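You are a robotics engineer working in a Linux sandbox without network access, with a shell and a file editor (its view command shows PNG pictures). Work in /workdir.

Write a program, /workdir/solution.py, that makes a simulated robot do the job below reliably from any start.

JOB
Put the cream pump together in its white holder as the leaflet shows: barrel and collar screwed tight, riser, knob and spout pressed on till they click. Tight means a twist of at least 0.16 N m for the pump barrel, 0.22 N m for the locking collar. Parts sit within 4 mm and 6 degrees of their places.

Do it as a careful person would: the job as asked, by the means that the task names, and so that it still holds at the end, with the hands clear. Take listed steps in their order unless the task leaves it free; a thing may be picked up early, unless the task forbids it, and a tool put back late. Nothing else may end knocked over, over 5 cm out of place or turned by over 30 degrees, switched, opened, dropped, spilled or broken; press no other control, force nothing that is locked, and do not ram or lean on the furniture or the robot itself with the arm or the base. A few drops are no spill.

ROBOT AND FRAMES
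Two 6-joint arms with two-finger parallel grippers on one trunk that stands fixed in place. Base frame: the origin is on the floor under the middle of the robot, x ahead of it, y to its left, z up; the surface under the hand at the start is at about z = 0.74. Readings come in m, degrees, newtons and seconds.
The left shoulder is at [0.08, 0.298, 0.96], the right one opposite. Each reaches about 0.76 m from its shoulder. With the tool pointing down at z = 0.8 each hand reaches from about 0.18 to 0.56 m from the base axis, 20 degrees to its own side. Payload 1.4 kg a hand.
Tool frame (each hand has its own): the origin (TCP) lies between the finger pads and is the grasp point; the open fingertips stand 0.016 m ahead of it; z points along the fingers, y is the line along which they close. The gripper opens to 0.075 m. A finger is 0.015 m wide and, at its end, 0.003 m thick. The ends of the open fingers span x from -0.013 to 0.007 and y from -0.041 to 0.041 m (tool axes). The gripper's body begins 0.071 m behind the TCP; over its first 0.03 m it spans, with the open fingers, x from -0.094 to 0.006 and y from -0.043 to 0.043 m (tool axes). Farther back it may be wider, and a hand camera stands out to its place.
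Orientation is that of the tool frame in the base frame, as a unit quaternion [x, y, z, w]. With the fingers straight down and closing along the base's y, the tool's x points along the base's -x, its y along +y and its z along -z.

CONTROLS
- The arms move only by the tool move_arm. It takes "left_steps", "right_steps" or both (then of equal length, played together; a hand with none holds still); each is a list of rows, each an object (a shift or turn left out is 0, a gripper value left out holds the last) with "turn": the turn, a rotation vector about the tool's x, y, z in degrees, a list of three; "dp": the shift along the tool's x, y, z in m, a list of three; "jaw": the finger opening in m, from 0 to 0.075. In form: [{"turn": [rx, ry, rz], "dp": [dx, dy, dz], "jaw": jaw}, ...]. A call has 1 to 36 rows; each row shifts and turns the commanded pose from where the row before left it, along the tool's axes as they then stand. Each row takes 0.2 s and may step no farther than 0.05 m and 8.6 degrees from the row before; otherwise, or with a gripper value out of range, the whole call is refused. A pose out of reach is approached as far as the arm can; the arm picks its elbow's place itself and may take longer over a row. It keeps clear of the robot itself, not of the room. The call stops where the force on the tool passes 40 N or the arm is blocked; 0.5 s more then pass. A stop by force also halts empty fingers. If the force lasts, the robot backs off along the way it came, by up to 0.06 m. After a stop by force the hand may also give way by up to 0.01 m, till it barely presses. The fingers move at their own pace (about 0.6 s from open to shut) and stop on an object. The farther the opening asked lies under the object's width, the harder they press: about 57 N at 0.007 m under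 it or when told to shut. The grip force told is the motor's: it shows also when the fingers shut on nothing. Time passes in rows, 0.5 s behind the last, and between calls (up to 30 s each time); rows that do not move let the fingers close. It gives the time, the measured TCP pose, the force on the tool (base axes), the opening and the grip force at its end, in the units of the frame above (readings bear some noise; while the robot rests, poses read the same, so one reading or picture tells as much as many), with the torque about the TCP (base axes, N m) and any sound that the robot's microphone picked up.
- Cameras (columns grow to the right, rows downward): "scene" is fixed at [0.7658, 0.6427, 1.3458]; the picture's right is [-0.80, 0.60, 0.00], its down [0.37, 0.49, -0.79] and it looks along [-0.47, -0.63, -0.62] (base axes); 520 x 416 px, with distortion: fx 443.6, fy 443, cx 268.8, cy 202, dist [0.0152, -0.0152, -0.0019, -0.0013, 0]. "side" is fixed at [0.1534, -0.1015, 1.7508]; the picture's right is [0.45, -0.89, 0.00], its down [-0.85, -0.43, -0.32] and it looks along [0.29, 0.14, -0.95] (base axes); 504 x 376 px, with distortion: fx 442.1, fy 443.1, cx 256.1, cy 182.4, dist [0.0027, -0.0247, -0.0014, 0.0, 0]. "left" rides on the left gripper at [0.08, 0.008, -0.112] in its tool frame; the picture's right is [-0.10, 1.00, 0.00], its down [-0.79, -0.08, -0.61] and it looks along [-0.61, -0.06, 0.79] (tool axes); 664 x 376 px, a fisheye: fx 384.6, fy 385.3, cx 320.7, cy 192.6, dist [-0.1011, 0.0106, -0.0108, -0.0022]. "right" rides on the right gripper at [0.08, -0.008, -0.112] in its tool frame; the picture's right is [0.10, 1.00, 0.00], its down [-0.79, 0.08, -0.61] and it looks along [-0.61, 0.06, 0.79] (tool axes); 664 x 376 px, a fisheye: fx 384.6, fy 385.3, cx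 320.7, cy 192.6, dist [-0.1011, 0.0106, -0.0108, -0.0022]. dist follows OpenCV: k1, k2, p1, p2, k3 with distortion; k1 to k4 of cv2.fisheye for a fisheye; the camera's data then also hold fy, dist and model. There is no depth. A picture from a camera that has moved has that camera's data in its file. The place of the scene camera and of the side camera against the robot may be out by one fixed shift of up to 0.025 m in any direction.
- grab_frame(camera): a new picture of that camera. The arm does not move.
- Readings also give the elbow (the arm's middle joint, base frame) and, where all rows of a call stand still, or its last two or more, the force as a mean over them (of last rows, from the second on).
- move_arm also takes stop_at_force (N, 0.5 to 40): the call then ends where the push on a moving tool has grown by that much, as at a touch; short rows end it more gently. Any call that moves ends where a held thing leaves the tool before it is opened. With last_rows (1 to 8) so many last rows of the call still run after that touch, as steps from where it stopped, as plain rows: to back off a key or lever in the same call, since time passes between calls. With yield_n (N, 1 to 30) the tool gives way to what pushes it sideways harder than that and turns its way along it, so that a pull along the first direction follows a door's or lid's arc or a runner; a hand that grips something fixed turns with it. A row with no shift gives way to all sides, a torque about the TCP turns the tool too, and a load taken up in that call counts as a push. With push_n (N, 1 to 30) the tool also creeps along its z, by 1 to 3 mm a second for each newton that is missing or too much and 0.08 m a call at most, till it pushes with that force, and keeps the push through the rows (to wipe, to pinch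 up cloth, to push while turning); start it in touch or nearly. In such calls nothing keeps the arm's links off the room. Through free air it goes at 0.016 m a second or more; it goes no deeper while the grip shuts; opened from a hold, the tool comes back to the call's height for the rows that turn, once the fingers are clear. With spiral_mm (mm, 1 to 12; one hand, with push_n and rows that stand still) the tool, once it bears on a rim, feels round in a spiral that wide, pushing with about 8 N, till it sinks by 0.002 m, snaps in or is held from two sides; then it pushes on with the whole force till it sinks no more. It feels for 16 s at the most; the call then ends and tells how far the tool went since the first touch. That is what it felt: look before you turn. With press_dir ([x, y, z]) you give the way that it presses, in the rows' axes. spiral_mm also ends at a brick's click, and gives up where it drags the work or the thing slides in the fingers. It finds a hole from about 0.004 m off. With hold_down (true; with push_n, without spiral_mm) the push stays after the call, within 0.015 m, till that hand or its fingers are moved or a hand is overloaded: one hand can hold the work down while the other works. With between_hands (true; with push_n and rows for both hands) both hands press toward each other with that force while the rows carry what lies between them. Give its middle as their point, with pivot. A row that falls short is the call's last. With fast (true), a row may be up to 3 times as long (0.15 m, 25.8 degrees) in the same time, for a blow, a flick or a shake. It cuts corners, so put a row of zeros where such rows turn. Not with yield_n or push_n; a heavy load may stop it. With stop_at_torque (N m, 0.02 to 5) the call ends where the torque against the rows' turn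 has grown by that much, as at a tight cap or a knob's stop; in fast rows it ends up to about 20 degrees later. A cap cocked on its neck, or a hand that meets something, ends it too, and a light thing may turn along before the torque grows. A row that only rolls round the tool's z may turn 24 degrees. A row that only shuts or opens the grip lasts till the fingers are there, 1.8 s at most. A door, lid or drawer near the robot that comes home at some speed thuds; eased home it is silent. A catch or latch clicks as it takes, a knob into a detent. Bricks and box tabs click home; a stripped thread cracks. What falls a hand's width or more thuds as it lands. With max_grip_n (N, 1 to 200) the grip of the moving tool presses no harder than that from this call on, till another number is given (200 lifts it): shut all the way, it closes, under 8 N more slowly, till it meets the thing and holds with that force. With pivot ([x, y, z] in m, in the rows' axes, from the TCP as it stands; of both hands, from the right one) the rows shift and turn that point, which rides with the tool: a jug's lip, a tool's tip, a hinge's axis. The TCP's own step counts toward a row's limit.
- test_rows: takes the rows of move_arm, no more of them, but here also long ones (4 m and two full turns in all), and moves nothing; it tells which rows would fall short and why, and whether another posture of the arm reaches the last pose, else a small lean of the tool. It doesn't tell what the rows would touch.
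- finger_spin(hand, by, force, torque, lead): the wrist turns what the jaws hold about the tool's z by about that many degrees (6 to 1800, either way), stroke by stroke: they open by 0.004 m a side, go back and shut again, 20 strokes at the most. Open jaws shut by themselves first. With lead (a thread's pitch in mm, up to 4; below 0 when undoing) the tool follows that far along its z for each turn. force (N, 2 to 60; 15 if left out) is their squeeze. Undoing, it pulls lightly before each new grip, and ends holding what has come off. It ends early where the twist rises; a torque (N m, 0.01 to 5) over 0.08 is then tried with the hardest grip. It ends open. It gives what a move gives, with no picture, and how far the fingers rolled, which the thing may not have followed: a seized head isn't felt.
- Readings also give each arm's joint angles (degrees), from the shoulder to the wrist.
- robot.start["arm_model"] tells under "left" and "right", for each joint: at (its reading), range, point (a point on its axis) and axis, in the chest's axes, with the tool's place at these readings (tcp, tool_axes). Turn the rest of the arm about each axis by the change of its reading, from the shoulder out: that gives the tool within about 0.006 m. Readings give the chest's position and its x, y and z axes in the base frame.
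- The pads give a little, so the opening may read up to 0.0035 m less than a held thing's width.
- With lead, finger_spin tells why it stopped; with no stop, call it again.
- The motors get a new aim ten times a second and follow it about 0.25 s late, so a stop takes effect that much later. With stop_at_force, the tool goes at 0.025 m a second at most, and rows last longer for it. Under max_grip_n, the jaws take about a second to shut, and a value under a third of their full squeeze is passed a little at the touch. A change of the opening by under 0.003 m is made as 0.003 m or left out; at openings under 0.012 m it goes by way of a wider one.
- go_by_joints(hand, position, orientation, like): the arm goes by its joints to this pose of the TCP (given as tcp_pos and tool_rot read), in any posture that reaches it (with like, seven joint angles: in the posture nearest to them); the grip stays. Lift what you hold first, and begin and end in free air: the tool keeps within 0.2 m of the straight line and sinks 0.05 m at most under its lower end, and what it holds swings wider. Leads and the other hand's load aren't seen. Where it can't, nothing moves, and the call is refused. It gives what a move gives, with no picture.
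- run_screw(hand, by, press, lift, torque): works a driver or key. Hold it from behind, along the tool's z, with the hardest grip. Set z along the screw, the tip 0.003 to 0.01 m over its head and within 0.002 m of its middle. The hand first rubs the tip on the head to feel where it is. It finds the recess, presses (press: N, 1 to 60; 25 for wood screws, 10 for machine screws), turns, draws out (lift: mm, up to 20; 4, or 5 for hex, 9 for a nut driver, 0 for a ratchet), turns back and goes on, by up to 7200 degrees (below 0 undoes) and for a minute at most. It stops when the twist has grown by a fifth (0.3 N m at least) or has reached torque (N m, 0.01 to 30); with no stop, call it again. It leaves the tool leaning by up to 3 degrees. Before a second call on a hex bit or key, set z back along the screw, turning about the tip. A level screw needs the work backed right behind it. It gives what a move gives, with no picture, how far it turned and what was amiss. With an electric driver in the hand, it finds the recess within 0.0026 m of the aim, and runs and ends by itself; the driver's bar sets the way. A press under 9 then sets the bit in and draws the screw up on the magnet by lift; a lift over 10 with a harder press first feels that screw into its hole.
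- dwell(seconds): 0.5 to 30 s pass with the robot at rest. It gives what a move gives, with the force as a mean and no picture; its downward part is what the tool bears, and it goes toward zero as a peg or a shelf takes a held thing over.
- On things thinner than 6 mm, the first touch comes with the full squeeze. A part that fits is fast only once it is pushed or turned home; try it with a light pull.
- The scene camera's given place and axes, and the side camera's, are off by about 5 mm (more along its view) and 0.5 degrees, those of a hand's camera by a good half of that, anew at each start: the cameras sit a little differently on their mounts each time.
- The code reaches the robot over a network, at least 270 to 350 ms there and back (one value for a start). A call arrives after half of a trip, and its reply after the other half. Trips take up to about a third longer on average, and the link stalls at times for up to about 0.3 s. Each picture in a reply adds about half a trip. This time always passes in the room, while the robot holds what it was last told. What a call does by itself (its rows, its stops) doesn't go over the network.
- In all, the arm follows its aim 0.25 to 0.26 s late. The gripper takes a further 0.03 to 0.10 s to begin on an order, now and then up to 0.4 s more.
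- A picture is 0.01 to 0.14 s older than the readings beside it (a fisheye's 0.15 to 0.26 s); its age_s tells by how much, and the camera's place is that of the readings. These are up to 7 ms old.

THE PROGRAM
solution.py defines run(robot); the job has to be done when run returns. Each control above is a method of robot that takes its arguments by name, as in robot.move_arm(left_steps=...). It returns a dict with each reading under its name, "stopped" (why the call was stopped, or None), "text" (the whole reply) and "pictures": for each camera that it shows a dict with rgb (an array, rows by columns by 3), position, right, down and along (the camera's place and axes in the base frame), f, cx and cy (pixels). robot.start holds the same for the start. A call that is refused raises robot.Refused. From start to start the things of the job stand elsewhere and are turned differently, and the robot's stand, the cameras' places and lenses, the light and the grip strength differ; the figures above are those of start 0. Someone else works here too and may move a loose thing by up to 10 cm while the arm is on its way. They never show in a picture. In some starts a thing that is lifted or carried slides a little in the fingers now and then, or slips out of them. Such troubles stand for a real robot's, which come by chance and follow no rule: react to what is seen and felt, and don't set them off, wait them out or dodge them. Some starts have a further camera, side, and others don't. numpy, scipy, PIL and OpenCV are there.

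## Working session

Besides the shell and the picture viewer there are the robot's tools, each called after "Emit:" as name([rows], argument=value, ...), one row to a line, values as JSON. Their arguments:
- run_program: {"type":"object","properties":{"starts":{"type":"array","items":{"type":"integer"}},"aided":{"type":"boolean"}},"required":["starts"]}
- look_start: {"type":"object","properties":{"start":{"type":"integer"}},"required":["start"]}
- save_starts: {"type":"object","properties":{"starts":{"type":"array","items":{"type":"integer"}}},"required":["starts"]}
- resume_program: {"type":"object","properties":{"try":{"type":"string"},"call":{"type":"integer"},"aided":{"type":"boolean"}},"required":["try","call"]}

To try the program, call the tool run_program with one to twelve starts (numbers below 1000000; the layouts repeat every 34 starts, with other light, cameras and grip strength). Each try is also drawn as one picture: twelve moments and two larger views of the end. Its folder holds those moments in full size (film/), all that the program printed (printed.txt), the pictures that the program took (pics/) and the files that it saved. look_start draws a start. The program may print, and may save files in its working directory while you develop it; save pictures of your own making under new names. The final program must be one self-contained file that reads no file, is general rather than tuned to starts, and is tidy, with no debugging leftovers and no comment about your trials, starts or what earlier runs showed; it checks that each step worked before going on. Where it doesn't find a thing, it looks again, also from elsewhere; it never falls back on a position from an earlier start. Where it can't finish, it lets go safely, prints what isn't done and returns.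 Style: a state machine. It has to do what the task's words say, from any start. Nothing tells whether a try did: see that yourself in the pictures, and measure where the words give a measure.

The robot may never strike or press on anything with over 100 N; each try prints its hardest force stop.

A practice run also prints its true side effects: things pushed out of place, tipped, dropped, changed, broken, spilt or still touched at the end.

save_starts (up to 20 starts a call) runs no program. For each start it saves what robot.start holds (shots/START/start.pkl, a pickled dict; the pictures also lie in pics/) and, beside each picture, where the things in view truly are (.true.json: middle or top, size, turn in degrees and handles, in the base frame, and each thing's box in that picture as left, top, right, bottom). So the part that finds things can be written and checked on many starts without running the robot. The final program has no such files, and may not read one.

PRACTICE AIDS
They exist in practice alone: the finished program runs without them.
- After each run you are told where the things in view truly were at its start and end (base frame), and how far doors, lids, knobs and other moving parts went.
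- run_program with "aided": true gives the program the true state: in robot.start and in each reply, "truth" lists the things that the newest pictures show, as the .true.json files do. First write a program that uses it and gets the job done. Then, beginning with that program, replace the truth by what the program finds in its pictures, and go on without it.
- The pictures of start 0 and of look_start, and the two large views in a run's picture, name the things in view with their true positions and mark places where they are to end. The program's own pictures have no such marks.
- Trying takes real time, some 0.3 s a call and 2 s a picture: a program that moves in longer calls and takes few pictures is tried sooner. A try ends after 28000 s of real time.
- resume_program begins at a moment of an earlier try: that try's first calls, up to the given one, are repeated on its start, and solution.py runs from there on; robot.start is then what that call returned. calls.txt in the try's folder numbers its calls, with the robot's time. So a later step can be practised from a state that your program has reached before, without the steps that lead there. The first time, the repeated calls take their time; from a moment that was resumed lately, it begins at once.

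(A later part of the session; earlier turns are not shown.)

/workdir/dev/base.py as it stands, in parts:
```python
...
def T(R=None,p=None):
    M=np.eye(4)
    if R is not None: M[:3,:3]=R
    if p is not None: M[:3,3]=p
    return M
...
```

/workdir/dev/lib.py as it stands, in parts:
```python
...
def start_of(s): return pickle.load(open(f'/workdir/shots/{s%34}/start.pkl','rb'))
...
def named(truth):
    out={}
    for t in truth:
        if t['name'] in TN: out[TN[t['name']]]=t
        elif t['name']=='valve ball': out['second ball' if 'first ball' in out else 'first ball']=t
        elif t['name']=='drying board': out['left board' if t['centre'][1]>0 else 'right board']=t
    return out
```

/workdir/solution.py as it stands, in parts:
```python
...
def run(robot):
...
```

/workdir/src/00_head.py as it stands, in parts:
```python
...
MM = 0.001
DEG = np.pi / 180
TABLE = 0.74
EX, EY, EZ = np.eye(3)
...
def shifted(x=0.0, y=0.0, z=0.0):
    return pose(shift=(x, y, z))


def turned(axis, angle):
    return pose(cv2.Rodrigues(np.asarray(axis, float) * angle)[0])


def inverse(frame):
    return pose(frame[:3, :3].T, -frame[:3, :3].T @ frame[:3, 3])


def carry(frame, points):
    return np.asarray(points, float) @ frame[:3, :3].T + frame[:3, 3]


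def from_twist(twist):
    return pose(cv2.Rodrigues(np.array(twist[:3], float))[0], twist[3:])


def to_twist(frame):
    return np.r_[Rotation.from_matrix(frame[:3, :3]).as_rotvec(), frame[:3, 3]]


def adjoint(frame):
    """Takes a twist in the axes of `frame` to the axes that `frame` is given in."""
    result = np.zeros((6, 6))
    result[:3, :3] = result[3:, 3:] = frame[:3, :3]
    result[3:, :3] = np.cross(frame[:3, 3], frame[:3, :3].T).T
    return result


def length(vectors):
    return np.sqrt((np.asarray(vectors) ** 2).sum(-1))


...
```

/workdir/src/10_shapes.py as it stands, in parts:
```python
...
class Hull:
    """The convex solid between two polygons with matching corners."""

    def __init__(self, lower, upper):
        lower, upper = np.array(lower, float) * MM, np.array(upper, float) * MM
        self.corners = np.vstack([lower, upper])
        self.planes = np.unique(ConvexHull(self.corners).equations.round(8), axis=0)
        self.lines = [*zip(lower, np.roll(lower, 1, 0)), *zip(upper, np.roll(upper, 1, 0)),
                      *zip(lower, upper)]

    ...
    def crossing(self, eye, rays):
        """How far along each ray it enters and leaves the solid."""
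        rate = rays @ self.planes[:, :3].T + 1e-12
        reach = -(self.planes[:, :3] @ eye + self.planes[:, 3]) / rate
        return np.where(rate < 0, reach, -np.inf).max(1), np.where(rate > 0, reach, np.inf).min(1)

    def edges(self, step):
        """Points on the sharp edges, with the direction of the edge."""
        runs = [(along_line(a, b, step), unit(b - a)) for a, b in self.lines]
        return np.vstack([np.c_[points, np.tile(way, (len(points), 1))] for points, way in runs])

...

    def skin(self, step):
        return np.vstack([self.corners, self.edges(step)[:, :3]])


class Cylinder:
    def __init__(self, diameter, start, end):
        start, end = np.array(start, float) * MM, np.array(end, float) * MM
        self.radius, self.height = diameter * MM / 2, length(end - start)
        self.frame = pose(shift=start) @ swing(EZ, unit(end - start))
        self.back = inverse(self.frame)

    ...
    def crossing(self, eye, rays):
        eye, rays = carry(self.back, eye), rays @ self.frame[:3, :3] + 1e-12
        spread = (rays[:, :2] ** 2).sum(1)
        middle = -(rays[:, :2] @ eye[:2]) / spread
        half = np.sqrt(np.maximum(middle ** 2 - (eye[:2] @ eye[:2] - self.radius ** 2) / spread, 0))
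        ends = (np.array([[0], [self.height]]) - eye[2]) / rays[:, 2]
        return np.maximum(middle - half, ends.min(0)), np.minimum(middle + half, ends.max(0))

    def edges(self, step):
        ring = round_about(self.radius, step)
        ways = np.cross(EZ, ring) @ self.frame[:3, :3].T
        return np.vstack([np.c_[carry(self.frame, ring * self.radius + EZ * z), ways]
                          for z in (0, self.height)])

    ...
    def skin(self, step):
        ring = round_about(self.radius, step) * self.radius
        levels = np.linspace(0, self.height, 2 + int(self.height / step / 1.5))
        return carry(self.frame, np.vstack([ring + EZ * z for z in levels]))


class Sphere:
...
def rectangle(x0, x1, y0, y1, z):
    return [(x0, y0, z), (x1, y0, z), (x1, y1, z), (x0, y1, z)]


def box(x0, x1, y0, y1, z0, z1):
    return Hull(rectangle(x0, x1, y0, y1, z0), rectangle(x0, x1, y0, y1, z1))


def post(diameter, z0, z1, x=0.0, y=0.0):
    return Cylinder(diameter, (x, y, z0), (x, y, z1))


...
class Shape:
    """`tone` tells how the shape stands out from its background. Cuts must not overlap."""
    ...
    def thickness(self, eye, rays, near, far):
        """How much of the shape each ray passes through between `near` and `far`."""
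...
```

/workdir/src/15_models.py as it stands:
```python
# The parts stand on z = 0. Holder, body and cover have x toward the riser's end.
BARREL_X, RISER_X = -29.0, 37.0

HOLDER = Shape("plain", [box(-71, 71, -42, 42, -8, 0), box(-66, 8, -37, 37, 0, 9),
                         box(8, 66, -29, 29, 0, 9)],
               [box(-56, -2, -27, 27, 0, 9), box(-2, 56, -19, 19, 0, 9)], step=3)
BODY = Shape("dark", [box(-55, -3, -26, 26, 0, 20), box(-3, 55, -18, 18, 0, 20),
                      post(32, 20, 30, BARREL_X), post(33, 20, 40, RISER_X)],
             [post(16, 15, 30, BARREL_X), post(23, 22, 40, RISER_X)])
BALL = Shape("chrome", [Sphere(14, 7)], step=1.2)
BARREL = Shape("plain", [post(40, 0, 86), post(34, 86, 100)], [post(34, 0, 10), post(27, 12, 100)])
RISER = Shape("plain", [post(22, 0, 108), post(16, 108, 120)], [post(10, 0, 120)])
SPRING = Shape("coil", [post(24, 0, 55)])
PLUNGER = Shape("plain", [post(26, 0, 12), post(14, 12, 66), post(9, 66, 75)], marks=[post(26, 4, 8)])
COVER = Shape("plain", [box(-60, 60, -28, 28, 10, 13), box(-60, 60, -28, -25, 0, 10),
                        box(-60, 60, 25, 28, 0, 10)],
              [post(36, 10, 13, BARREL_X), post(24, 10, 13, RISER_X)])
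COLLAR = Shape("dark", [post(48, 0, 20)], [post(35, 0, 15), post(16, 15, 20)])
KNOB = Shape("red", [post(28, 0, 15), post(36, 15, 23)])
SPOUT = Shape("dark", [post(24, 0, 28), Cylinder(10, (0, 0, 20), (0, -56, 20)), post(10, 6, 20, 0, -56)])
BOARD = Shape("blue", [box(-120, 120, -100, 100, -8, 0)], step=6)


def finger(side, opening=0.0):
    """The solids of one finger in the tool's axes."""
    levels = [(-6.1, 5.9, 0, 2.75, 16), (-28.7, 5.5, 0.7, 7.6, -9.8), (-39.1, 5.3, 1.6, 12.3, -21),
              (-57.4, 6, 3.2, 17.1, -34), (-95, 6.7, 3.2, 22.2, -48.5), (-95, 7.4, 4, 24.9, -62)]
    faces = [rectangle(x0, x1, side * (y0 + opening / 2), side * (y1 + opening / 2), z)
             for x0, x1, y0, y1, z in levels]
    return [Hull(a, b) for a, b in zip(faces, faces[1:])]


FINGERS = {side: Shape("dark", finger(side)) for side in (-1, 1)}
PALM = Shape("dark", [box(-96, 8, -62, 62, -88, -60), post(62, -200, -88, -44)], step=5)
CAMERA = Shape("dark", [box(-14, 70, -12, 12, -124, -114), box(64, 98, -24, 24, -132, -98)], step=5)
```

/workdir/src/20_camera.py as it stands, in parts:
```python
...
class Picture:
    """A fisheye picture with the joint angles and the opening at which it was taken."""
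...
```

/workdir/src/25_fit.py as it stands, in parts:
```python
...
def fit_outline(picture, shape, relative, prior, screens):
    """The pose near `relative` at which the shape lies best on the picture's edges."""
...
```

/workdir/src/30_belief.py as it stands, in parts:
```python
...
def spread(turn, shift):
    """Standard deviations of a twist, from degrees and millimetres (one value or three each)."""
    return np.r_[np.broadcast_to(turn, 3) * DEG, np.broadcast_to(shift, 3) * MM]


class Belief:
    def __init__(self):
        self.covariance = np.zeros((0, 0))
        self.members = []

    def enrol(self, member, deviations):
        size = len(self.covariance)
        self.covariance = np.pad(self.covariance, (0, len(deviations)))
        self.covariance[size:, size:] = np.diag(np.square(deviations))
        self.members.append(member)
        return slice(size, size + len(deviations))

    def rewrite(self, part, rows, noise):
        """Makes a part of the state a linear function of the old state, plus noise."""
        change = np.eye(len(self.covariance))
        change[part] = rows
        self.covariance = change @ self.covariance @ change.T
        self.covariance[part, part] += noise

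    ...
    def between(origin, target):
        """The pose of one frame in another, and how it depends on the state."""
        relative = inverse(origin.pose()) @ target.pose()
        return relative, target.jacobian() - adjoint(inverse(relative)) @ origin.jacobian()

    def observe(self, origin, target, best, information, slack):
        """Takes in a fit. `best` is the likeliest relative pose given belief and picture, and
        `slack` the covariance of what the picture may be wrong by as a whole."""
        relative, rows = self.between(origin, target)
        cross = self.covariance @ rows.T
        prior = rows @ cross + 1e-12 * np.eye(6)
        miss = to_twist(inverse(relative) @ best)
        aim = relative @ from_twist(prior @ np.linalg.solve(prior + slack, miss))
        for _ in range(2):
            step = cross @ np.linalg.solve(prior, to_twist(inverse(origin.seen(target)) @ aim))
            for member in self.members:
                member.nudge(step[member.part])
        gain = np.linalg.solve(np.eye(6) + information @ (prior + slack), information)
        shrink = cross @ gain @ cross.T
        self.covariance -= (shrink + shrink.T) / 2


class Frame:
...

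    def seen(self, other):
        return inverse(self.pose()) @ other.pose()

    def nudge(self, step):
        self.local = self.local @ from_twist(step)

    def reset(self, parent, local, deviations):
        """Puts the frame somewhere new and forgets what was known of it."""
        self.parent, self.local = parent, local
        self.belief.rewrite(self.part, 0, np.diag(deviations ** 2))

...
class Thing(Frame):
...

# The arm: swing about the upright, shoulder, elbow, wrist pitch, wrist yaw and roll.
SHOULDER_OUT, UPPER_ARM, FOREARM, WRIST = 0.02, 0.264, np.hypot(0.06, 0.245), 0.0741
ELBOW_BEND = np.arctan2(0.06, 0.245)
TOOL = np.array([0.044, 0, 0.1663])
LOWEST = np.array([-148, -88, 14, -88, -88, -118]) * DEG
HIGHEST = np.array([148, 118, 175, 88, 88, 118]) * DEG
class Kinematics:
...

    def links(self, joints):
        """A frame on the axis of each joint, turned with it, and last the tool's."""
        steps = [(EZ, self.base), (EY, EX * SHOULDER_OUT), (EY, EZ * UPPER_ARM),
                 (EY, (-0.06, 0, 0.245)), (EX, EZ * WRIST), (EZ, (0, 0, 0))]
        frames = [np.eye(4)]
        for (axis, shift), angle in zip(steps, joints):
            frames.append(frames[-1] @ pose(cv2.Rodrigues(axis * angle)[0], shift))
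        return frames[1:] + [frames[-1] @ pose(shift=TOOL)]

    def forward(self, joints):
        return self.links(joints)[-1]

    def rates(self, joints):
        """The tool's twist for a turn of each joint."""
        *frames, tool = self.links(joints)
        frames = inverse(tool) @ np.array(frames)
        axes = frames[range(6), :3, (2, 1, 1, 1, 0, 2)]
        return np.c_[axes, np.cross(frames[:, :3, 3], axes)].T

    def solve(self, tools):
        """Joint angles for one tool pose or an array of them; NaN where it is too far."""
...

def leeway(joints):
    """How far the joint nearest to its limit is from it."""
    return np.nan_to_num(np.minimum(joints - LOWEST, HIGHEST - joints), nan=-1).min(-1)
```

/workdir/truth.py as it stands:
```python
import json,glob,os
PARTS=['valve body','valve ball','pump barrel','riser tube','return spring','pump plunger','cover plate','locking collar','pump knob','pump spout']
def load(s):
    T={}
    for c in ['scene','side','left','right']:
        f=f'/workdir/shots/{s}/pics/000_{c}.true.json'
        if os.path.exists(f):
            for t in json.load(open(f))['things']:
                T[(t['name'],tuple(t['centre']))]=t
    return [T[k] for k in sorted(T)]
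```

View /workdir/tmp/a.png

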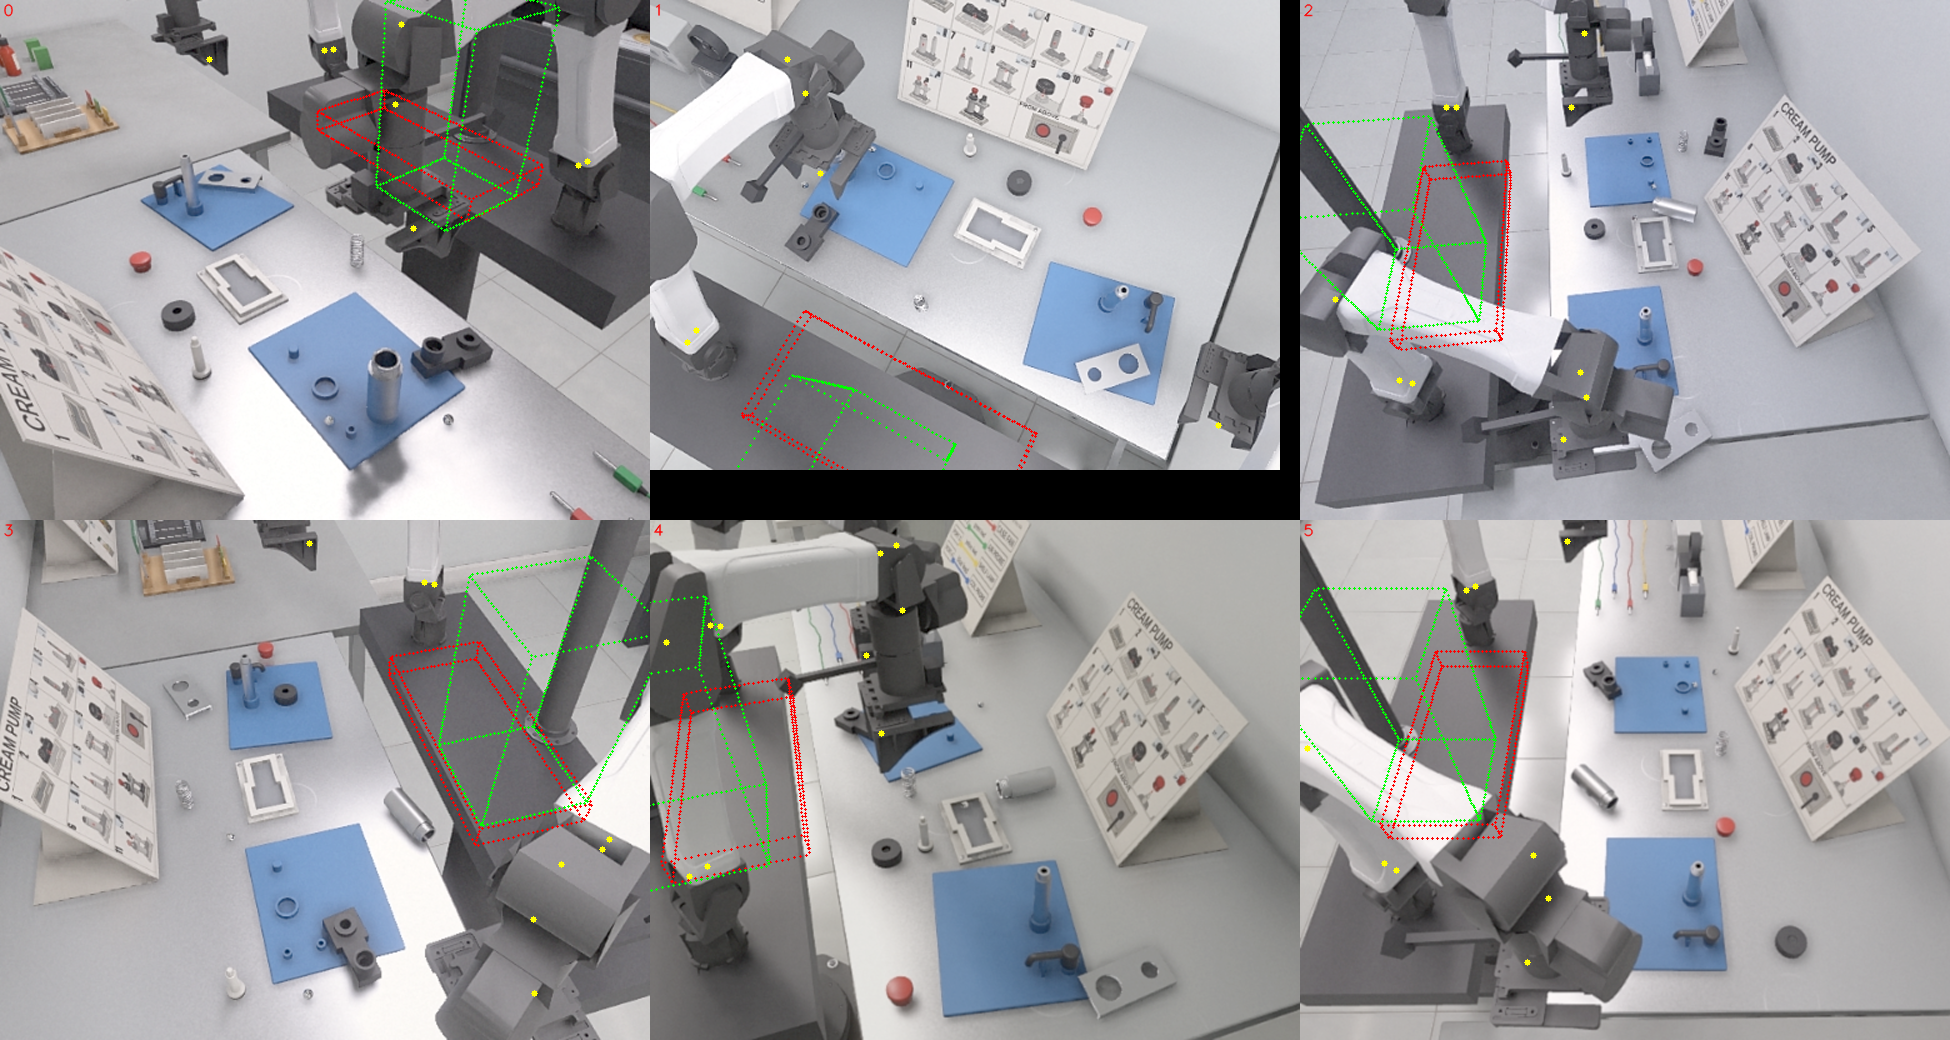

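```bash
cd /workdir && df -h /workdir | tail -1 && python - <<'EOF'
p='src/10_shapes.py'; s=open(p).read()
s=s.replace('''    """The convex solid between two polygons with matching corners."""''','''    """The convex solid between two quadrilaterals with matching corners."""''')
s=s.replace('''    def skin(self, step):
        return np.vstack([self.corners, self.edges(step)[:, :3]])
''','''    def skin(self, step):
        grid = self.corners[[0, 1, 3, 2, 4, 5, 7, 6]].reshape(2, 2, 2, 3)
        for axis in range(3):
            start, end = np.split(grid, 2, axis)
            count = 2 + int(length(end - start).max() / step)
            grid = np.concatenate(np.linspace(start, end, count), axis)
        outside = np.ones(grid.shape[:3], bool)
        outside[1:-1, 1:-1, 1:-1] = False
        return grid[outside]
''')
s=s.replace("levels = np.linspace(0, self.height, 2 + int(self.height / step / 1.5))","levels = np.linspace(0, self.height, 2 + int(self.height / step))")
open(p,'w').write(s)

p='src/15_models.py'; s=open(p).read()
a=s.index('def finger(side')
s='''# The parts stand on z = 0. Holder, body and cover have x toward the riser's end.
BARREL_X, RISER_X = -29.0, 35.0

HOLDER = Shape("plain", [box(-72, 72, -42.6, 42.6, -7, 0), box(-66.8, 8.8, -38.3, 38.3, 0, 10),
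                         box(8.8, 66.8, -30.2, 30.2, 0, 10)],
               [box(-55.6, -2.4, -26.7, 26.7, 0, 10), box(-2.4, 55.6, -18.7, 18.7, 0, 10)], step=3)
BODY = Shape("dark", [box(-55, -3.2, -25.9, 25.9, 0, 20.2), box(-3.2, 55, -18, 18, 0, 20.2),
                      post(32.6, 20.2, 30.4, BARREL_X), post(31.8, 20.2, 41.5, RISER_X)],
             [post(16.3, 16, 30.4, BARREL_X), post(22.7, 22, 41.5, RISER_X)])
BALL = Shape("chrome", [Sphere(14, 7)], step=1.2)
BARREL = Shape("plain", [post(41.2, 0, 85.4), post(34.1, 85.4, 101)],
               [post(34, 0, 12), post(29.5, 12, 101)])
RISER = Shape("plain", [post(22, 0, 108.6), post(15.9, 108.6, 121.2)], [post(9.3, 0, 121.2)])
SPRING = Shape("coil", [post(24, 0, 55)])
PLUNGER = Shape("plain", [post(25.6, 0, 13.6), post(13.9, 13.6, 64.8), post(8, 64.8, 75)],
                marks=[post(25.6, 4.7, 8.8)])
COVER = Shape("plain", [box(-59, 61, -28.1, 28.1, 10.6, 12.8), box(-59, 61, -28.1, -25.6, 0, 10.6),
                        box(-59, 61, 25.6, 28.1, 0, 10.6)],
              [post(34.9, 10.6, 12.8, BARREL_X), post(23.9, 10.6, 12.8, RISER_X)])
COLLAR = Shape("dark", [post(49.5, 0, 20.4)], [post(35, 0, 16.5), post(15.4, 16.5, 20.4)])
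KNOB = Shape("red", [post(28.6, 0, 14.8), post(35.5, 14.8, 22.8)])
SPOUT = Shape("dark", [post(24.4, 0, 27.4), Cylinder(10.3, (0, 0, 22), (0, -52.6, 22)),
                       Cylinder(10.3, (0, -50.6, 22), (0, -56, 15.4)), post(10.3, 7.6, 17.4, 0, -56)])

PLATE = box(-120, 120, -100, 100, -8, 0)
BOARD = Shape("blue", [PLATE], step=6)
LEFT_RESTS = Shape("plain", [post(14, 0, 16, 65, 57), post(37, 0, 8, -10, 57),
                             post(14, 0, 8, -85, 57), post(14, 0, 8, -85, 17)],
                   [post(28, 0, 8, -10, 57)])
RIGHT_RESTS = Shape("plain", [post(31, 0, 20, 0, 50), post(22, 0, 16, 75, 75),
                              box(65, 85, 35, 41, 0, 31)])
LEAFLET = Shape("plain", [Hull(rectangle(-210, 210, -96, 96, 0), rectangle(-210, 210, -2, 2, 265))],
                step=12)
CHEST = Shape("dark", [box(0, 170, -440, 440, 850, 895), post(100, 895, 1300)], step=50)


'''+s[a:]
a=s.index('FINGERS = ')
s=s[:a]+'''FINGERS = {side: Shape("dark", finger(side), step=3) for side in (-1, 1)}
FINGERTIPS = {side: finger(side)[0].skin(3.5 * MM) for side in (-1, 1)}
PALM = Shape("dark", [box(-96, 8, -56, 56, -88, -60), post(62, -200, -88, -44)], step=6)
CAMERA = Shape("dark", [box(-14, 70, -10, 10, -126, -112), box(64, 98, -20, 20, -132, -98)], step=4)
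LINKS = {1: Shape("plain", [post(90, 0, 290)], step=15),
         2: Shape("plain", [Cylinder(90, (-30, 0, 0), (-60, 0, 245))], step=12),
         3: Shape("dark", [box(-92, 34, -36, 36, -34, 106)], step=8)}
'''
open(p,'w').write(s)

p='src/30_belief.py'; s=open(p).read()
a=s.index('    def links(self, joints):'); b=s.index('    def rates(self')
s=s[:a]+'''    def links(self, joints):
        """A frame on the axis of each joint, turned with it, and last the tool's."""
        shifts = [self.base, EX * SHOULDER_OUT, EZ * UPPER_ARM, (-0.06, 0, 0.245), EZ * WRIST, 0]
        frames = [np.eye(4)]
        for axis, shift, angle in zip(AXES, shifts, np.moveaxis(joints, -1, 0)):
            step, i, j = np.tile(np.eye(4), angle.shape + (1, 1)), (axis + 1) % 3, (axis + 2) % 3
            step[..., i, i] = step[..., j, j] = np.cos(angle)
            step[..., j, i], step[..., i, j], step[..., :3, 3] = np.sin(angle), -np.sin(angle), shift
            frames.append(frames[-1] @ step)
        return frames[1:] + [frames[-1] @ pose(shift=TOOL)]

    def forward(self, joints):
        return self.links(joints)[-1]

'''+s[b:]
s=s.replace("frames[range(6), :3, (2, 1, 1, 1, 0, 2)]","frames[range(6), :3, AXES]")
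s=s.replace("ELBOW_BEND = np","AXES = (2, 1, 1, 1, 0, 2)\nELBOW_BEND = np")
s=s.replace("    def seen(self, other):\n        return inverse(self.pose()) @ other.pose()\n\n","")
s=s.replace("inverse(origin.seen(target)) @ aim","inverse(seen(origin, target)) @ aim")
s=s.replace("        relative = inverse(origin.pose()) @ target.pose()\n","        relative = seen(origin, target)\n")
s=s.replace("class Belief:","def seen(origin, target):\n    return inverse(origin.pose()) @ target.pose()\n\n\nclass Belief:")
open(p,'w').write(s)

p='src/00_head.py'; s=open(p).read()
s=s.replace('''    return np.asarray(points, float) @ frame[:3, :3].T + frame[:3, 3]
''','''    return np.asarray(points, float) @ frame[:3, :3].T + frame[:3, 3]


def carry_all(frames, points):
    return points @ frames[:, :3, :3].transpose(0, 2, 1) + frames[:, None, :3, 3]
''')
s+='''def blend(start, end, share):
    return start @ from_twist(to_twist(inverse(start) @ end) * share)


def about(point, turn):
    """A turn about a point of the base frame."""
    return shifted(*point) @ turn @ shifted(*-np.asarray(point))


'''
open(p,'w').write(s)
EOF
cat > src/35_hand.py <<'EOF'
def camera_pose(data):
    axes = np.array([data["right"], data["down"], data["along"]], float).T
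    return pose(Rotation.from_matrix(axes).as_matrix(), data["position"])


class Hand:
    """The true tool frame. Each joint is off its reading by a constant, by its sag under the
    weight beyond it, and by some play that changes as the arm moves."""
    OFFSETS = np.array([1, 1.5, 1.5, 2.5, 1.5, 3.5]) * DEG
    SAG, SAG_SPREAD = np.array([1.5, 5, 6, 3]) * DEG, np.array([2, 3, 5, 4]) * DEG
    PLAY = np.array([0.2, 0.2, 0.3, 0.4, 0.4, 0.4]) * DEG

    def __init__(self, belief, name, start):
        self.belief, self.name, self.side = belief, name, 1 if name == "left" else -1
        self.kinematics = Kinematics(self.side)
        model = start["arm_model"][name]
        tool = pose(Rotation.from_matrix(np.array(model["tool_axes"]).T).as_matrix(),
                    np.add(model["tcp"], start["chest position"]))
        self.mount = inverse(tool) @ camera_pose(start["pictures"][name])
        self.errors = np.r_[np.zeros(6), self.SAG, np.zeros(6)]
        self.part = belief.enrol(self, np.r_[self.OFFSETS, self.SAG_SPREAD, self.PLAY])
        self.play = slice(self.part.stop - 6, self.part.stop)
        self.reading, self.joints = tool, self.kinematics.solve(tool)
        self.gap = start[name + "_finger_gap"]
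        self.camera = Frame(belief, self, self.mount.copy(), spread(0.2, (1.8, 1.8, 3.8)))

    def influence(self, joints):
        """How the errors act on the joints in this posture."""
        _, shoulder, elbow, wrist, yaw, _, tool = self.kinematics.links(joints)
        masses = [(carry(tool, (-0.04, 0, -0.11)), 1.0), (0.4 * elbow[:3, 3] + 0.6 * wrist[:3, 3], 1.0),
                  (0.5 * shoulder[:3, 3] + 0.5 * elbow[:3, 3], 1.4)]
        hinges = (shoulder, 1, 3), (elbow, 1, 2), (wrist, 1, 1), (yaw, 0, 1)
        loads = [np.cross(EZ, sum(mass * (point - frame[:3, 3]) for point, mass in masses[:count]))
                 @ frame[:3, axis] for frame, axis, count in hinges]
        return np.c_[np.eye(6), np.eye(6)[:, 1:5] * (np.array(loads) - (0.7, 0.38, 0, 0)), np.eye(6)]

    def posture(self):
        """The true joint angles."""
        return self.joints + self.influence(self.joints) @ self.errors

    def reading_at(self, posture):
        """What the tool's pose will read in this true posture."""
        joints = posture
        for _ in range(2):
            joints = posture - self.influence(joints) @ self.errors
        return self.kinematics.forward(joints)

    def leeway(self, postures):
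        """How far the joint nearest to its limit is from it."""
        joints = postures - self.errors[:6]
        return np.nan_to_num(np.minimum(joints - LOWEST, HIGHEST - joints), nan=-1).min(-1)

    def pose(self):
        return self.kinematics.forward(self.posture())

    def jacobian(self):
        return (self.kinematics.rates(self.posture()) @ self.influence(self.joints)
                @ self.belief.rows(self.part))

    def nudge(self, step):
        self.errors = self.errors + step

    def arrive(self, reading, gap):
        """Takes a new reading. The farther the arm went, the less is known of its play."""
        joints = self.kinematics.solve(reading)
        moved = np.maximum(abs(joints - self.joints) - 0.1 * DEG, 0)
        kept = np.exp(-(moved / (15 * DEG)) ** 1.5 - (moved.max() / (40 * DEG)) ** 1.5)
        self.reading, self.joints, self.gap = reading, joints, gap
        self.errors[-6:] *= kept
        self.belief.rewrite(self.play, kept[:, None] * self.belief.rows(self.play),
                            np.diag((1 - kept ** 2) * self.PLAY ** 2))

    def pieces(self, posture=None, gap=None):
        """The shapes of hand and arm with their poses, in one posture or in several."""
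        links = self.kinematics.links(self.posture() if posture is None else posture)
        half = (self.gap if gap is None else gap) / 2
        return [(CAMERA, links[-1]), (PALM, links[-1]),
                *((shape, links[-1] @ shifted(y=side * half)) for side, shape in FINGERS.items()),
                *((shape, links[index]) for index, shape in LINKS.items())]


EOF
python - <<'EOF'
p='/workdir/src/30_belief.py'; s=open(p).read()
s=s[:s.index('def leeway')]
open(p,'w').write(s)
EOF
cat > src/38_terrain.py <<'EOF'
class Terrain:
    """The height of all that stands in the way, on a grid, widened by several margins."""
    CORNER, SIZE = np.array([0.0, -0.75]), np.array([900, 1500])
    MARGINS = (1, 2, 4, 7, 12, 20, 32)

    def __init__(self, pieces):
        heights = np.full(self.SIZE, TABLE, np.float32)
        for shape, place in pieces:
            self.stamp(heights, shape, place)
        kernels = [cv2.getStructuringElement(kind, (3, 3)) for kind in (cv2.MORPH_RECT, cv2.MORPH_CROSS)]
        levels = []
        for margin in range(1, self.MARGINS[-1] + 1):
            heights = cv2.dilate(heights, kernels[margin % 2])
            if margin in self.MARGINS:
                levels.append(heights)
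        self.levels = cv2.merge(levels).reshape(-1, len(levels))

    def cells(self, points):
        return np.clip(np.rint((points[..., :2] - self.CORNER) / MM).astype(int), 0, self.SIZE - 1)

    def stamp(self, heights, shape, place):
        cells = self.cells(carry(place, shape.skin))
        low, high = np.maximum(cells.min(0) - 2, 0), np.minimum(cells.max(0) + 3, self.SIZE)
        coarse = 1 if shape.step < 5 * MM else 3
        grid = np.moveaxis(np.mgrid[low[0]:high[0]:coarse, low[1]:high[1]:coarse], 0, -1)
        sky = place[:3, 3] + 1000 * EZ
        floor = np.pad(grid.reshape(-1, 2) * MM + self.CORNER, ((0, 0), (0, 1)))
        eye, rays = carry(inverse(place), sky), (floor - sky) @ place[:3, :3] / sky[2]
        depth = np.full(len(rays), np.inf)
        for solid in shape.solids:
            enter, leave = solid.crossing(eye, rays)
            depth = np.where(enter < leave, np.minimum(depth, enter), depth)
        for cut in shape.cuts if shape is HOLDER else ():
            enter, leave = cut.crossing(eye, rays)
            depth = np.where(enter < leave, np.maximum(depth, leave), depth)
        tops = (sky[2] - depth).reshape(grid.shape[:2]).repeat(coarse, 0).repeat(coarse, 1)
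        patch = heights[low[0]:high[0], low[1]:high[1]]
        np.maximum(patch, tops[:patch.shape[0], :patch.shape[1]], out=patch)

    def floors(self, points):
        """For each margin, the highest top within it of each point."""
        cells = self.cells(points)
        return self.levels.take(cells[..., 0] * self.SIZE[1] + cells[..., 1], 0)

    def clearance(self, points):
        room = points[..., 2:].astype(np.float32) - self.floors(points)
        return np.minimum(room, np.float32(MM) * np.array(self.MARGINS, np.float32)).max(-1)

    def room(self, hand, postures, gap, load=None):
        """For each posture, the least clearance of the arm beyond what its parts need. `load` is
        a shape with its pose in the hand."""
        pieces = hand.pieces(postures, gap)
        tools = pieces[0][1]
        clouds = [(shape.skin, places) for shape, places in pieces]
        clouds += [(FINGERTIPS[side], tools @ shifted(y=side * gap / 2)) for side in FINGERTIPS]
        least = np.full(len(postures), np.inf)
        for points, places in clouds:
            alive = least > -2 * MM
            need = 0.05 * length(carry_all(places[:1], points)[0] - carry(tools[0], 0.01 * EZ))
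            need = np.minimum(np.maximum(need - 0.025 * gap, 0), 12 * MM)
            spare = self.clearance(carry_all(places[alive], points)) - need
            least[alive] = np.minimum(least[alive], spare.min(1))
        if load:
            points = carry_all(tools @ load[1], load[0].skin)
            least = np.minimum(least, self.clearance(points).min(1))
        return least


EOF
cat > src/40_world.py <<'EOF'
SHAPES = {"holder": HOLDER, "left board": BOARD, "right board": BOARD, "leaflet": LEAFLET,
          "body": BODY, "first ball": BALL, "second ball": BALL, "barrel": BARREL, "riser": RISER,
          "spring": SPRING, "plunger": PLUNGER, "cover": COVER, "collar": COLLAR, "knob": KNOB,
          "spout": SPOUT}
RESTS = {"left board": LEFT_RESTS, "right board": RIGHT_RESTS}


class World:
    def __init__(self, start):
        self.belief = Belief()
        self.hands = {name: Hand(self.belief, name, start) for name in ("left", "right")}
        self.things = {name: Thing(self.belief, name, shape) for name, shape in SHAPES.items()}

    def known(self):
        return [thing for thing in self.things.values() if thing.known]

    def pieces(self, but=()):
        """The shapes of the known things with their poses."""
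        things = [thing for thing in self.known() if thing not in but]
        return ([(thing.shape, thing.pose()) for thing in things]
                + [(RESTS[thing.name], thing.pose()) for thing in things if thing.name in RESTS])

    def other(self, hand):
        return self.hands["right" if hand.name == "left" else "left"]

    def terrain(self, but=(), arm=None):
        """What is in the way: the things, the robot's chest and perhaps one hand with its arm."""
        return Terrain([(CHEST, np.eye(4)), *self.pieces(but), *(arm.pieces() if arm else ())])

    def screens(self, hand, but=()):
        """All that may hide something from a hand's camera, in that camera's frame."""
        back = inverse(hand.camera.pose())
        pieces = self.pieces(but) + hand.pieces()[1:4] + self.other(hand).pieces()
        return [(shape, back @ place) for shape, place in pieces]

    def match(self, hand, picture, thing, enough=0.4):
        """Fits one thing to the picture and, where it fits, learns from that."""
        relative, rows = self.belief.between(hand.camera, thing)
        toward = inverse(relative)[:3, 3] - thing.shape.centre
        slack = np.diag(spread(0.2, 0.1) ** 2)
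        slack[3:, 3:] += np.outer(toward, toward) * (0.2 * MM / thing.shape.radius) ** 2
        prior = rows @ self.belief.covariance @ rows.T + slack
        fit = fit_outline(picture, thing.shape, relative, prior, self.screens(hand, [thing]))
        if fit and fit.share > enough:
            self.belief.observe(hand.camera, thing, fit.relative, fit.information, slack)
        return fit

    def match_fingers(self, hand, picture):
        """Learns from the fingers in the picture how the camera sits on the hand."""
        jaws = Shape("dark", finger(-1, picture.gap / MM) + finger(1, picture.gap / MM))
        relative, rows = self.belief.between(hand.camera, hand)
        slack = np.diag(spread(0.1, 0.15) ** 2)
        prior = rows @ self.belief.covariance @ rows.T + slack
        fit = fit_outline(picture, jaws, relative, prior, [(PALM, relative)])
        if fit.share > 0.4:
            self.belief.observe(hand.camera, hand, fit.relative, fit.information, slack)
        return fit


EOF
python - <<'EOF'
import sys; sys.path.insert(0,'/workdir/dev')
from lib import *
W=World(start_of(0)); T=named(load(0))
for n,t in T.items():
    th=W.things[n]; R=turned(EZ,t['yaw']*DEG); th.known=True
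    th.reset(None,shifted(*t['centre'][:2],0.748)@R if 'board' in n else shifted(*t['centre'])@R@shifted(*-th.shape.centre),spread(1,1))
h=W.hands['left']; t0=time.time(); Tn=W.terrain(arm=W.hands['right']); print(time.time()-t0)
print([len(s.skin) for s,_ in h.pieces()],len(FINGERTIPS[1]))
q=h.posture()+np.random.randn(1000,6)*0.1; t0=time.time(); r=Tn.room(h,q,0.05); print(time.time()-t0,r[:10])
EOF
```

```text
/dev/vda        252G  2.0G   80G   3% /
0.10518312454223633
[142, 234, 552, 552, 96, 96, 170] 282
0.2674586772918701 [0.02 0.02 0.02 0.02 0.02 0.02 0.02 0.02 0.02 0.02]
```

```bash
cd /workdir && python - <<'EOF'
p='src/15_models.py'; s=open(p).read()
s=s.replace('post(90, 0, 290)','post(90, 70, 290)')
s=s.replace('''CHEST = Shape("dark", [box(0, 170, -440, 440, 850, 895), post(100, 895, 1300)], step=50)''','''# The robot's chest, and the work of others on either side.
SURROUNDINGS = Shape("dark", [box(0, 170, -440, 440, 850, 895), post(100, 895, 1300),
                              box(200, 900, 560, 750, 740, 860), box(200, 900, -750, -660, 740, 860)],
                     step=50)''')
open(p,'w').write(s)
p='src/40_world.py'; s=open(p).read()
s=s.replace("CHEST","SURROUNDINGS").replace("the things, the robot's chest and perhaps","the things, the surroundings and perhaps")
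open(p,'w').write(s)
p='src/30_belief.py'; s=open(p).read()
a=s.index('    def reset(self'); b=s.index('# The arm: swing')
s=s[:a]+'''    def reset(self, parent, local):
        """Puts the frame somewhere new and forgets what was known of it."""
        self.parent, self.local = parent, local
        self.belief.rewrite(self.part, 0, 0)

    def attach(self, parent):
        """Hands the frame over to another parent where it stands."""
        local, rows = (self.belief.between(parent, self) if parent
                       else (self.pose(), self.jacobian()))
        self.parent, self.local = parent, local
        self.belief.rewrite(self.part, rows, 0)

    def loosen(self, deviations, pivot):
        """Allows for an unseen move, told in the axes of `pivot`, a pose in the base frame."""
        rates = adjoint(inverse(self.pose()) @ pivot) * deviations
        self.belief.covariance[self.part, self.part] += rates @ rates.T


class Thing(Frame):
    def __init__(self, belief, name, shape):
        super().__init__(belief, None, np.eye(4), np.zeros(6))
        self.name, self.shape, self.known = name, shape, False

    def centre(self):
        return carry(self.pose(), self.shape.centre)

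    def doubt(self, turn, shift):
        """Allows for a move about the thing's centre (degrees and millimetres, base axes)."""
        self.loosen(spread(turn, shift), shifted(*self.centre()))


'''+s[b:]
open(p,'w').write(s)
EOF
cat > src/50_arm.py <<'EOF'
# ---------------------------------------------------------------------------------------------
# Moving an arm.
# ---------------------------------------------------------------------------------------------

class Setback(Exception):
    """Something did not go as planned, and the step has to be tried anew."""


OPEN, SHUT = 0.075, 0.0


def joint_line(start, end, step=5 * DEG):
    count = 1 + int(abs(end - start).max() / step)
    return np.linspace(start, end, count + 1)[1:]


class Arm:
    def __init__(self, robot, world, hand):
        self.robot, self.world, self.hand, self.name = robot, world, hand, hand.name
        self.command, self.reply, self.load = hand.reading, robot.start, None
        self.parking = np.array([10 * hand.side, -12, 108, 66, 0, 0]) * DEG

    def call(self, control, **arguments):
        reply = self.reply = getattr(self.robot, control)(**arguments)
        for name, hand in self.world.hands.items():
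            turn = Rotation.from_quat(reply[name + "_tool_rot"]).as_matrix()
            hand.arrive(pose(turn, reply[name + "_tcp_pos"]), reply[name + "_finger_gap"])
        if reply["stopped"]:
            self.command = self.hand.reading
        return reply

    def play(self, commands, step=0.04, jaw=None, **options):
        """Sends the command through these poses. Tells why it was stopped, if it was."""
        rows = []
        for goal in commands:
            whole = to_twist(inverse(self.command) @ goal)
            count = 1 + int(max(length(whole[:3]) / (8 * DEG), length(whole[3:]) / step))
            for remaining in range(count, 0, -1):
                twist = to_twist(inverse(self.command) @ goal) / remaining
                self.command = self.command @ from_twist(twist)
                rows.append({"turn": (twist[:3] / DEG).tolist(), "dp": twist[3:].tolist()})
        if jaw is not None:
            rows[0]["jaw"] = float(np.clip(jaw, SHUT, OPEN))
        for first in range(0, len(rows), 36):
            options[self.name + "_steps"] = rows[first:first + 36]
            if self.call("move_arm", **options)["stopped"]:
                break
        return self.reply["stopped"]

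    def lag(self):
        """Where the command stands, seen from the tool."""
        return inverse(self.hand.reading) @ self.command

    def posture_for(self, tool):
        posture = self.hand.kinematics.solve(tool)
        if self.hand.leeway(posture) < -1 * DEG:
            raise Setback(f"out of the {self.name} arm's reach")
        return posture

    def glide(self, *tools, **options):
        """Moves through these true poses in straight lines."""
        lag = self.lag()
        return self.play([self.hand.reading_at(self.posture_for(tool)) @ lag for tool in tools], **options)

    def settle(self, tool, within=0.4 * MM, point=(0, 0, 0)):
        """Glides to a pose, and makes up for friction till this point of the tool is there."""
        for _ in range(4):
            miss = inverse(self.hand.pose()) @ tool
            if length(carry(miss, point) - point) < within and length(to_twist(miss)[:3]) < 0.7 * DEG:
                break
            if self.glide(tool, step=0.015):
                raise Setback(f"the {self.name} arm was stopped")

    def jaws(self, gap, **options):
        self.play([self.command], jaw=gap, **options)
        return self.hand.gap

    def way_up(self, posture):
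        """Postures above this one, 20 mm apart, with the tool leaning out where it has to."""
        kinematics, way = self.hand.kinematics, [posture]
        leans = [turned((np.sin(posture[0]), -np.cos(posture[0]), 0), lean * DEG) for lean in range(25)]
        while len(way) < 13:
            tool = shifted(z=0.02) @ kinematics.forward(way[-1])
            postures = kinematics.solve(np.array([about(tool[:3, 3], lean) @ tool for lean in leans]))
            fine = self.hand.leeway(postures) > min(3 * DEG, self.hand.leeway(way[-1]))
            if not fine.any() or tool[2, 3] > 1.08:
                break
            way.append(postures[fine.argmax()])
        return np.array(way)

    def route(self, goal, gap):
        """Postures that lead to the goal up, across and down again; None if all are blocked."""
        terrain = self.world.terrain([self.load], self.world.other(self.hand))
        load = self.load and (self.load.shape, self.load.local)
        up, down = self.way_up(self.hand.posture()), self.way_up(goal)
        rooms = [terrain.room(self.hand, way, gap, load) for way in (up, down)]
        usable = [np.minimum.accumulate(room) >= min(room[0], 0) - 2 * MM for room in rooms]
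        pairs = sorted(itertools.product(*map(np.flatnonzero, usable)), key=sum)
        for need in (12 * MM, 5 * MM, 0):
            for rise, fall in pairs:
                if min(rooms[0][rise], rooms[1][fall]) >= need:
                    across = joint_line(up[rise], down[fall], 2 * DEG)
                    if terrain.room(self.hand, across, gap, load).min() >= need:
                        return [*up[1:rise + 1], *joint_line(up[rise], down[fall]), *down[:fall][::-1]]
        return None

    def travel(self, goal, jaw=None):
        """Goes to a posture through free air, after the other arm has made way if it must."""
        gap = self.hand.gap if jaw is None else max(jaw, self.hand.gap)
        route = self.route(goal, gap)
        if route is None and not self.partner.parked():
            self.partner.park()
            route = self.route(goal, gap)
        if route is None:
            raise Setback(f"no free way for the {self.name} arm")
        if jaw is not None and self.world.terrain().room(self.hand, self.hand.posture()[None], gap) < 2 * MM:
            self.follow(route[:3])
            route = route[3:] or route[-1:]
        self.follow(route, jaw=jaw)

    def follow(self, postures, **options):
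        if self.play([self.hand.reading_at(posture) for posture in postures], **options):
            raise Setback(f"the {self.name} arm was stopped")

    def parked(self):
        return abs(self.hand.posture() - self.parking).max() < 5 * DEG

    def park(self):
        route = None if self.parked() else self.route(self.parking, self.hand.gap)
        if route:
            self.follow(route)

    def picture(self):
        data = self.robot.grab_frame(camera=self.name)["pictures"][self.name]
        self.hand.arrive(camera_pose(data) @ inverse(self.hand.mount), self.hand.gap)
        return Picture(data, self.hand.joints, self.hand.gap)


EOF
cat > src/55_grasp.py <<'EOF'
# ---------------------------------------------------------------------------------------------
# Choosing grasps and viewpoints.
# ---------------------------------------------------------------------------------------------

@dataclass(frozen=True)
class Grip:
    """A place to hold a part by (millimetres): round about its z, or flat across its y."""
    point: tuple
    width: float
    cost: float = 0
    round: bool = True


GRIPS = {
    BODY: (Grip((RISER_X, 0, 33), 31.8, 0.3), Grip((8, 0, 16), 36, round=False)),
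    BALL: (Grip((0, 0, 7), 14),),
    BARREL: (Grip((0, 0, 70), 41.2), Grip((0, 0, 50), 41.2, 0.1)),
    RISER: (Grip((0, 0, 94), 22), Grip((0, 0, 65), 22, 0.1)),
    SPRING: (Grip((0, 0, 45), 24), Grip((0, 0, 32), 24, 0.3)),
    PLUNGER: (Grip((0, 0, 53), 13.9), Grip((0, 0, 40), 13.9, 0.3)),
    COVER: (Grip((3, 0, 8), 56.2, round=False), Grip((-25, 0, 8), 56.2, 0.5, False),
            Grip((30, 0, 8), 56.2, 0.5, False)),
    COLLAR: (Grip((0, 0, 12), 49.5),),
    KNOB: (Grip((0, 0, 18.5), 35.5),),
    SPOUT: (Grip((0, 0, 17), 24.4),),
}
SYMMETRIC = BALL, BARREL, RISER, SPRING, PLUNGER, COLLAR, KNOB
FINGERTIP = 16 * MM


@dataclass
class Grasp:
    tool: np.ndarray        # in the part's axes
    point: np.ndarray
    width: float
    cost: float
    family: int             # shared by grasps that differ only by a turn about the part's z


@lru_cache
def grasps_of(shape):
    grasps, down = [], turned(EY, np.pi)
    depths = {11: 0, 7.5: 0.2, 4.5: 0.6} if shape is not BALL else {4.5: 0, 2.5: 0.5}
    kinds = itertools.product(GRIPS[shape], depths, range(-170, 181, 10))
    for family, (grip, depth, pitch) in enumerate(kinds):
        point = np.array(grip.point) * MM
        lean = down @ turned(EY, pitch * DEG) @ shifted(z=depth * MM - FINGERTIP)
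        grasps += [Grasp(shifted(*point) @ turned(EZ, azimuth * DEG) @ lean, point, grip.width * MM,
                         grip.cost + depths[depth], family)
                   for azimuth in range(0, 360, 15 if grip.round else 180)]
    return grasps


def rate_grasps(hand, grasps, place, terrain, opening, lift):
    """The cost of each grasp on a part at this pose, where the hand comes and goes from above."""
    tools = place @ np.array([grasp.tool for grasp in grasps])
    postures = hand.kinematics.solve(tools)
    leeway = np.minimum(hand.leeway(postures), hand.leeway(hand.kinematics.solve(shifted(z=lift) @ tools)))
    tilt, slope = np.arccos(np.clip(-tools[:, 2, 2], -1, 1)), abs(tools[:, 2, 1])
    fine = (leeway > 3 * DEG) & (tilt < 85 * DEG) & (slope < 0.4)
    room, widths = np.full(len(grasps), -1.0), np.array([grasp.width for grasp in grasps])
    for width in np.unique(widths[fine]):
        group = fine & (widths == width)
        room[group] = terrain.room(hand, postures[group], min(width + opening, OPEN))
    cost = ((tilt / (55 * DEG)) ** 2 + 8 * slope ** 2 + 2 * np.exp(-leeway / (10 * DEG))
            + 1.5 * np.exp(-np.maximum(room, 0) / (2 * MM)))
    return np.where(room > 0, cost, np.inf)


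def pair_grasps(shape, pick, put):
    """The cheapest grasp for both ends, as (cost, grasp at the pick, grasp at the put)."""
    grasps = grasps_of(shape)
    pick = pick + [grasp.cost for grasp in grasps]
    partner = np.arange(len(grasps))
    if shape in SYMMETRIC:
        families = np.array([grasp.family for grasp in grasps])
        order = np.lexsort((put, families))
        partner = order[np.searchsorted(families[order], families)]
    best = np.argmin(pick + put[partner])
    return pick[best] + put[partner[best]], grasps[best], grasps[partner[best]]


@lru_cache
def camera_rosette():
    """Camera poses one unit away from the origin, which they have in the picture's upper half."""
    forward = pose(np.c_[-EY, -EZ, EX])
    return np.array([turned(EZ, azimuth * DEG) @ turned(EY, elevation * DEG) @ shifted(x=-1) @ forward
                     @ turned(EZ, spin * DEG) @ turned(EX, -14 * DEG)
                     for azimuth in range(0, 360, 15) for elevation in (12, 22, 35, 50, 65, 85)
                     for spin in range(-180, 180, 30)])


def viewpoints(world, hand, points, preference, count=1):
    """Postures from which a hand's camera sees these points, the best first. `preference` gives
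    the cost of looking along each of several directions."""
    centre, rosette = points.mean(0), camera_rosette()
    cameras = np.concatenate([rosette] * 4)
    distances = np.repeat([0.17, 0.2, 0.25, 0.32], len(rosette))
    views = -cameras[:, :3, 3]
    cameras[:, :3, 3] = centre - views * distances[:, None]
    postures = hand.kinematics.solve(cameras @ inverse(hand.camera.local))
    leeway = hand.leeway(postures)
    cost = (preference(views) + distances / 0.1 + np.exp(-leeway / (8 * DEG))
            + 0.15 * abs(postures - hand.posture()).max(1))
    order = np.argsort(np.where(leeway > 4 * DEG, cost, np.inf))[:(leeway > 4 * DEG).sum()]
    terrain = world.terrain(arm=world.other(hand))
    order = order[terrain.room(hand, postures[order], hand.gap) > 8 * MM]
    screens, chosen = world.other(hand).pieces(), {}
    for index in order:
        eye = cameras[index, :3, 3]
        key = tuple(eye.round(4))
        if key not in chosen:
            hidden = sum(shape.thickness(carry(inverse(place), eye), (points - eye) @ place[:3, :3], 0, 1)
                         for shape, place in screens) > 0
            chosen[key] = cost[index] + 3 * hidden.mean(), index
        if len(chosen) >= 40:
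            break
    return [postures[index] for _, index in sorted(chosen.values())[:count]]


EOF
cat > dev/hooks.py <<'EOF'
# ---- dev hooks ----
import pickle, time, traceback
LOG=[]; CALLS=[0]
def note(*a):
    print(CALLS[0],*a); LOG.append(('note',CALLS[0],' '.join(map(str,a))))
class Spy:
    def __init__(s,robot): s._r=robot; s.start=robot.start; s.Refused=robot.Refused; s.truth=robot.start.get('truth')
    def __getattr__(s,name):
        if name.startswith('_'): raise AttributeError(name)
        f=getattr(s._r,name)
        def g(**k):
            r=f(**k); CALLS[0]+=1
            if r.get('truth') is not None: s.truth=r['truth']
            rr={a:b for a,b in r.items() if a!='pictures'}
            if r.get('pictures'): rr['pictures']={c:{**p,'rgb':cv2.imencode('.png',p['rgb'])[1]} for c,p in r['pictures'].items()}
            LOG.append(('call',CALLS[0],name,k,rr))
            extra=[l for l in r['text'].splitlines() if not l.startswith(('left_','right_','chest','time_s','left joints','right joints'))]
            if name!='grab_frame' and (extra or r.get('stopped')): note('  >',name,r.get('stopped'),' | '.join(extra)[:300])
            return r
        return g
_match=World.match
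def match_logged(self,hand,picture,thing,*a,**k):
    before=seen(hand.camera,thing); fit=_match(self,hand,picture,thing,*a,**k)
    if fit: LOG.append(('fit',CALLS[0],hand.name,thing.name,before,fit.relative,fit.share,fit.expected,hand.camera.pose(),hand.gap,hand.pose()))
    return fit
World.match=match_logged
def save_log(): pickle.dump(LOG,open('log.pkl','wb'))
def snapshot(name,obj):
    pickle.dump(obj,open(f'snap_{name}.pkl','wb')); note('SNAP',name)
np.set_printoptions(precision=2,suppress=True,linewidth=200)
EOF
cat > build.sh <<'EOF'
#!/bin/sh
# ./build.sh -> final ; ./build.sh dev/x.py -> with hooks and that run()
cd /workdir
if [ -z "$1" ]; then cat src/*.py > solution.py; else cat src/*.py dev/hooks.py "$@" > solution.py; fi
python -c "import solution" && wc -l solution.py
EOF
chmod +x build.sh; cat runs/006_start0/calls.txt | head -5; ls runs/006_start0 runs/006_start0/pics | head -20
```

```text
1 1.1 s move_arm
2 2.9 s move_arm
3 3.2 s grab_frame
4 5.4 s move_arm
5 5.8 s grab_frame
runs/006_start0:
calls.txt
film
film.png
log.pkl
pics
printed.txt
solution.py
steps.pkl

runs/006_start0/pics:
000_left.json
000_left.png
000_right.json
000_right.png
000_scene.json
000_scene.png
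000_side.json
000_side.png
003_left.json
```

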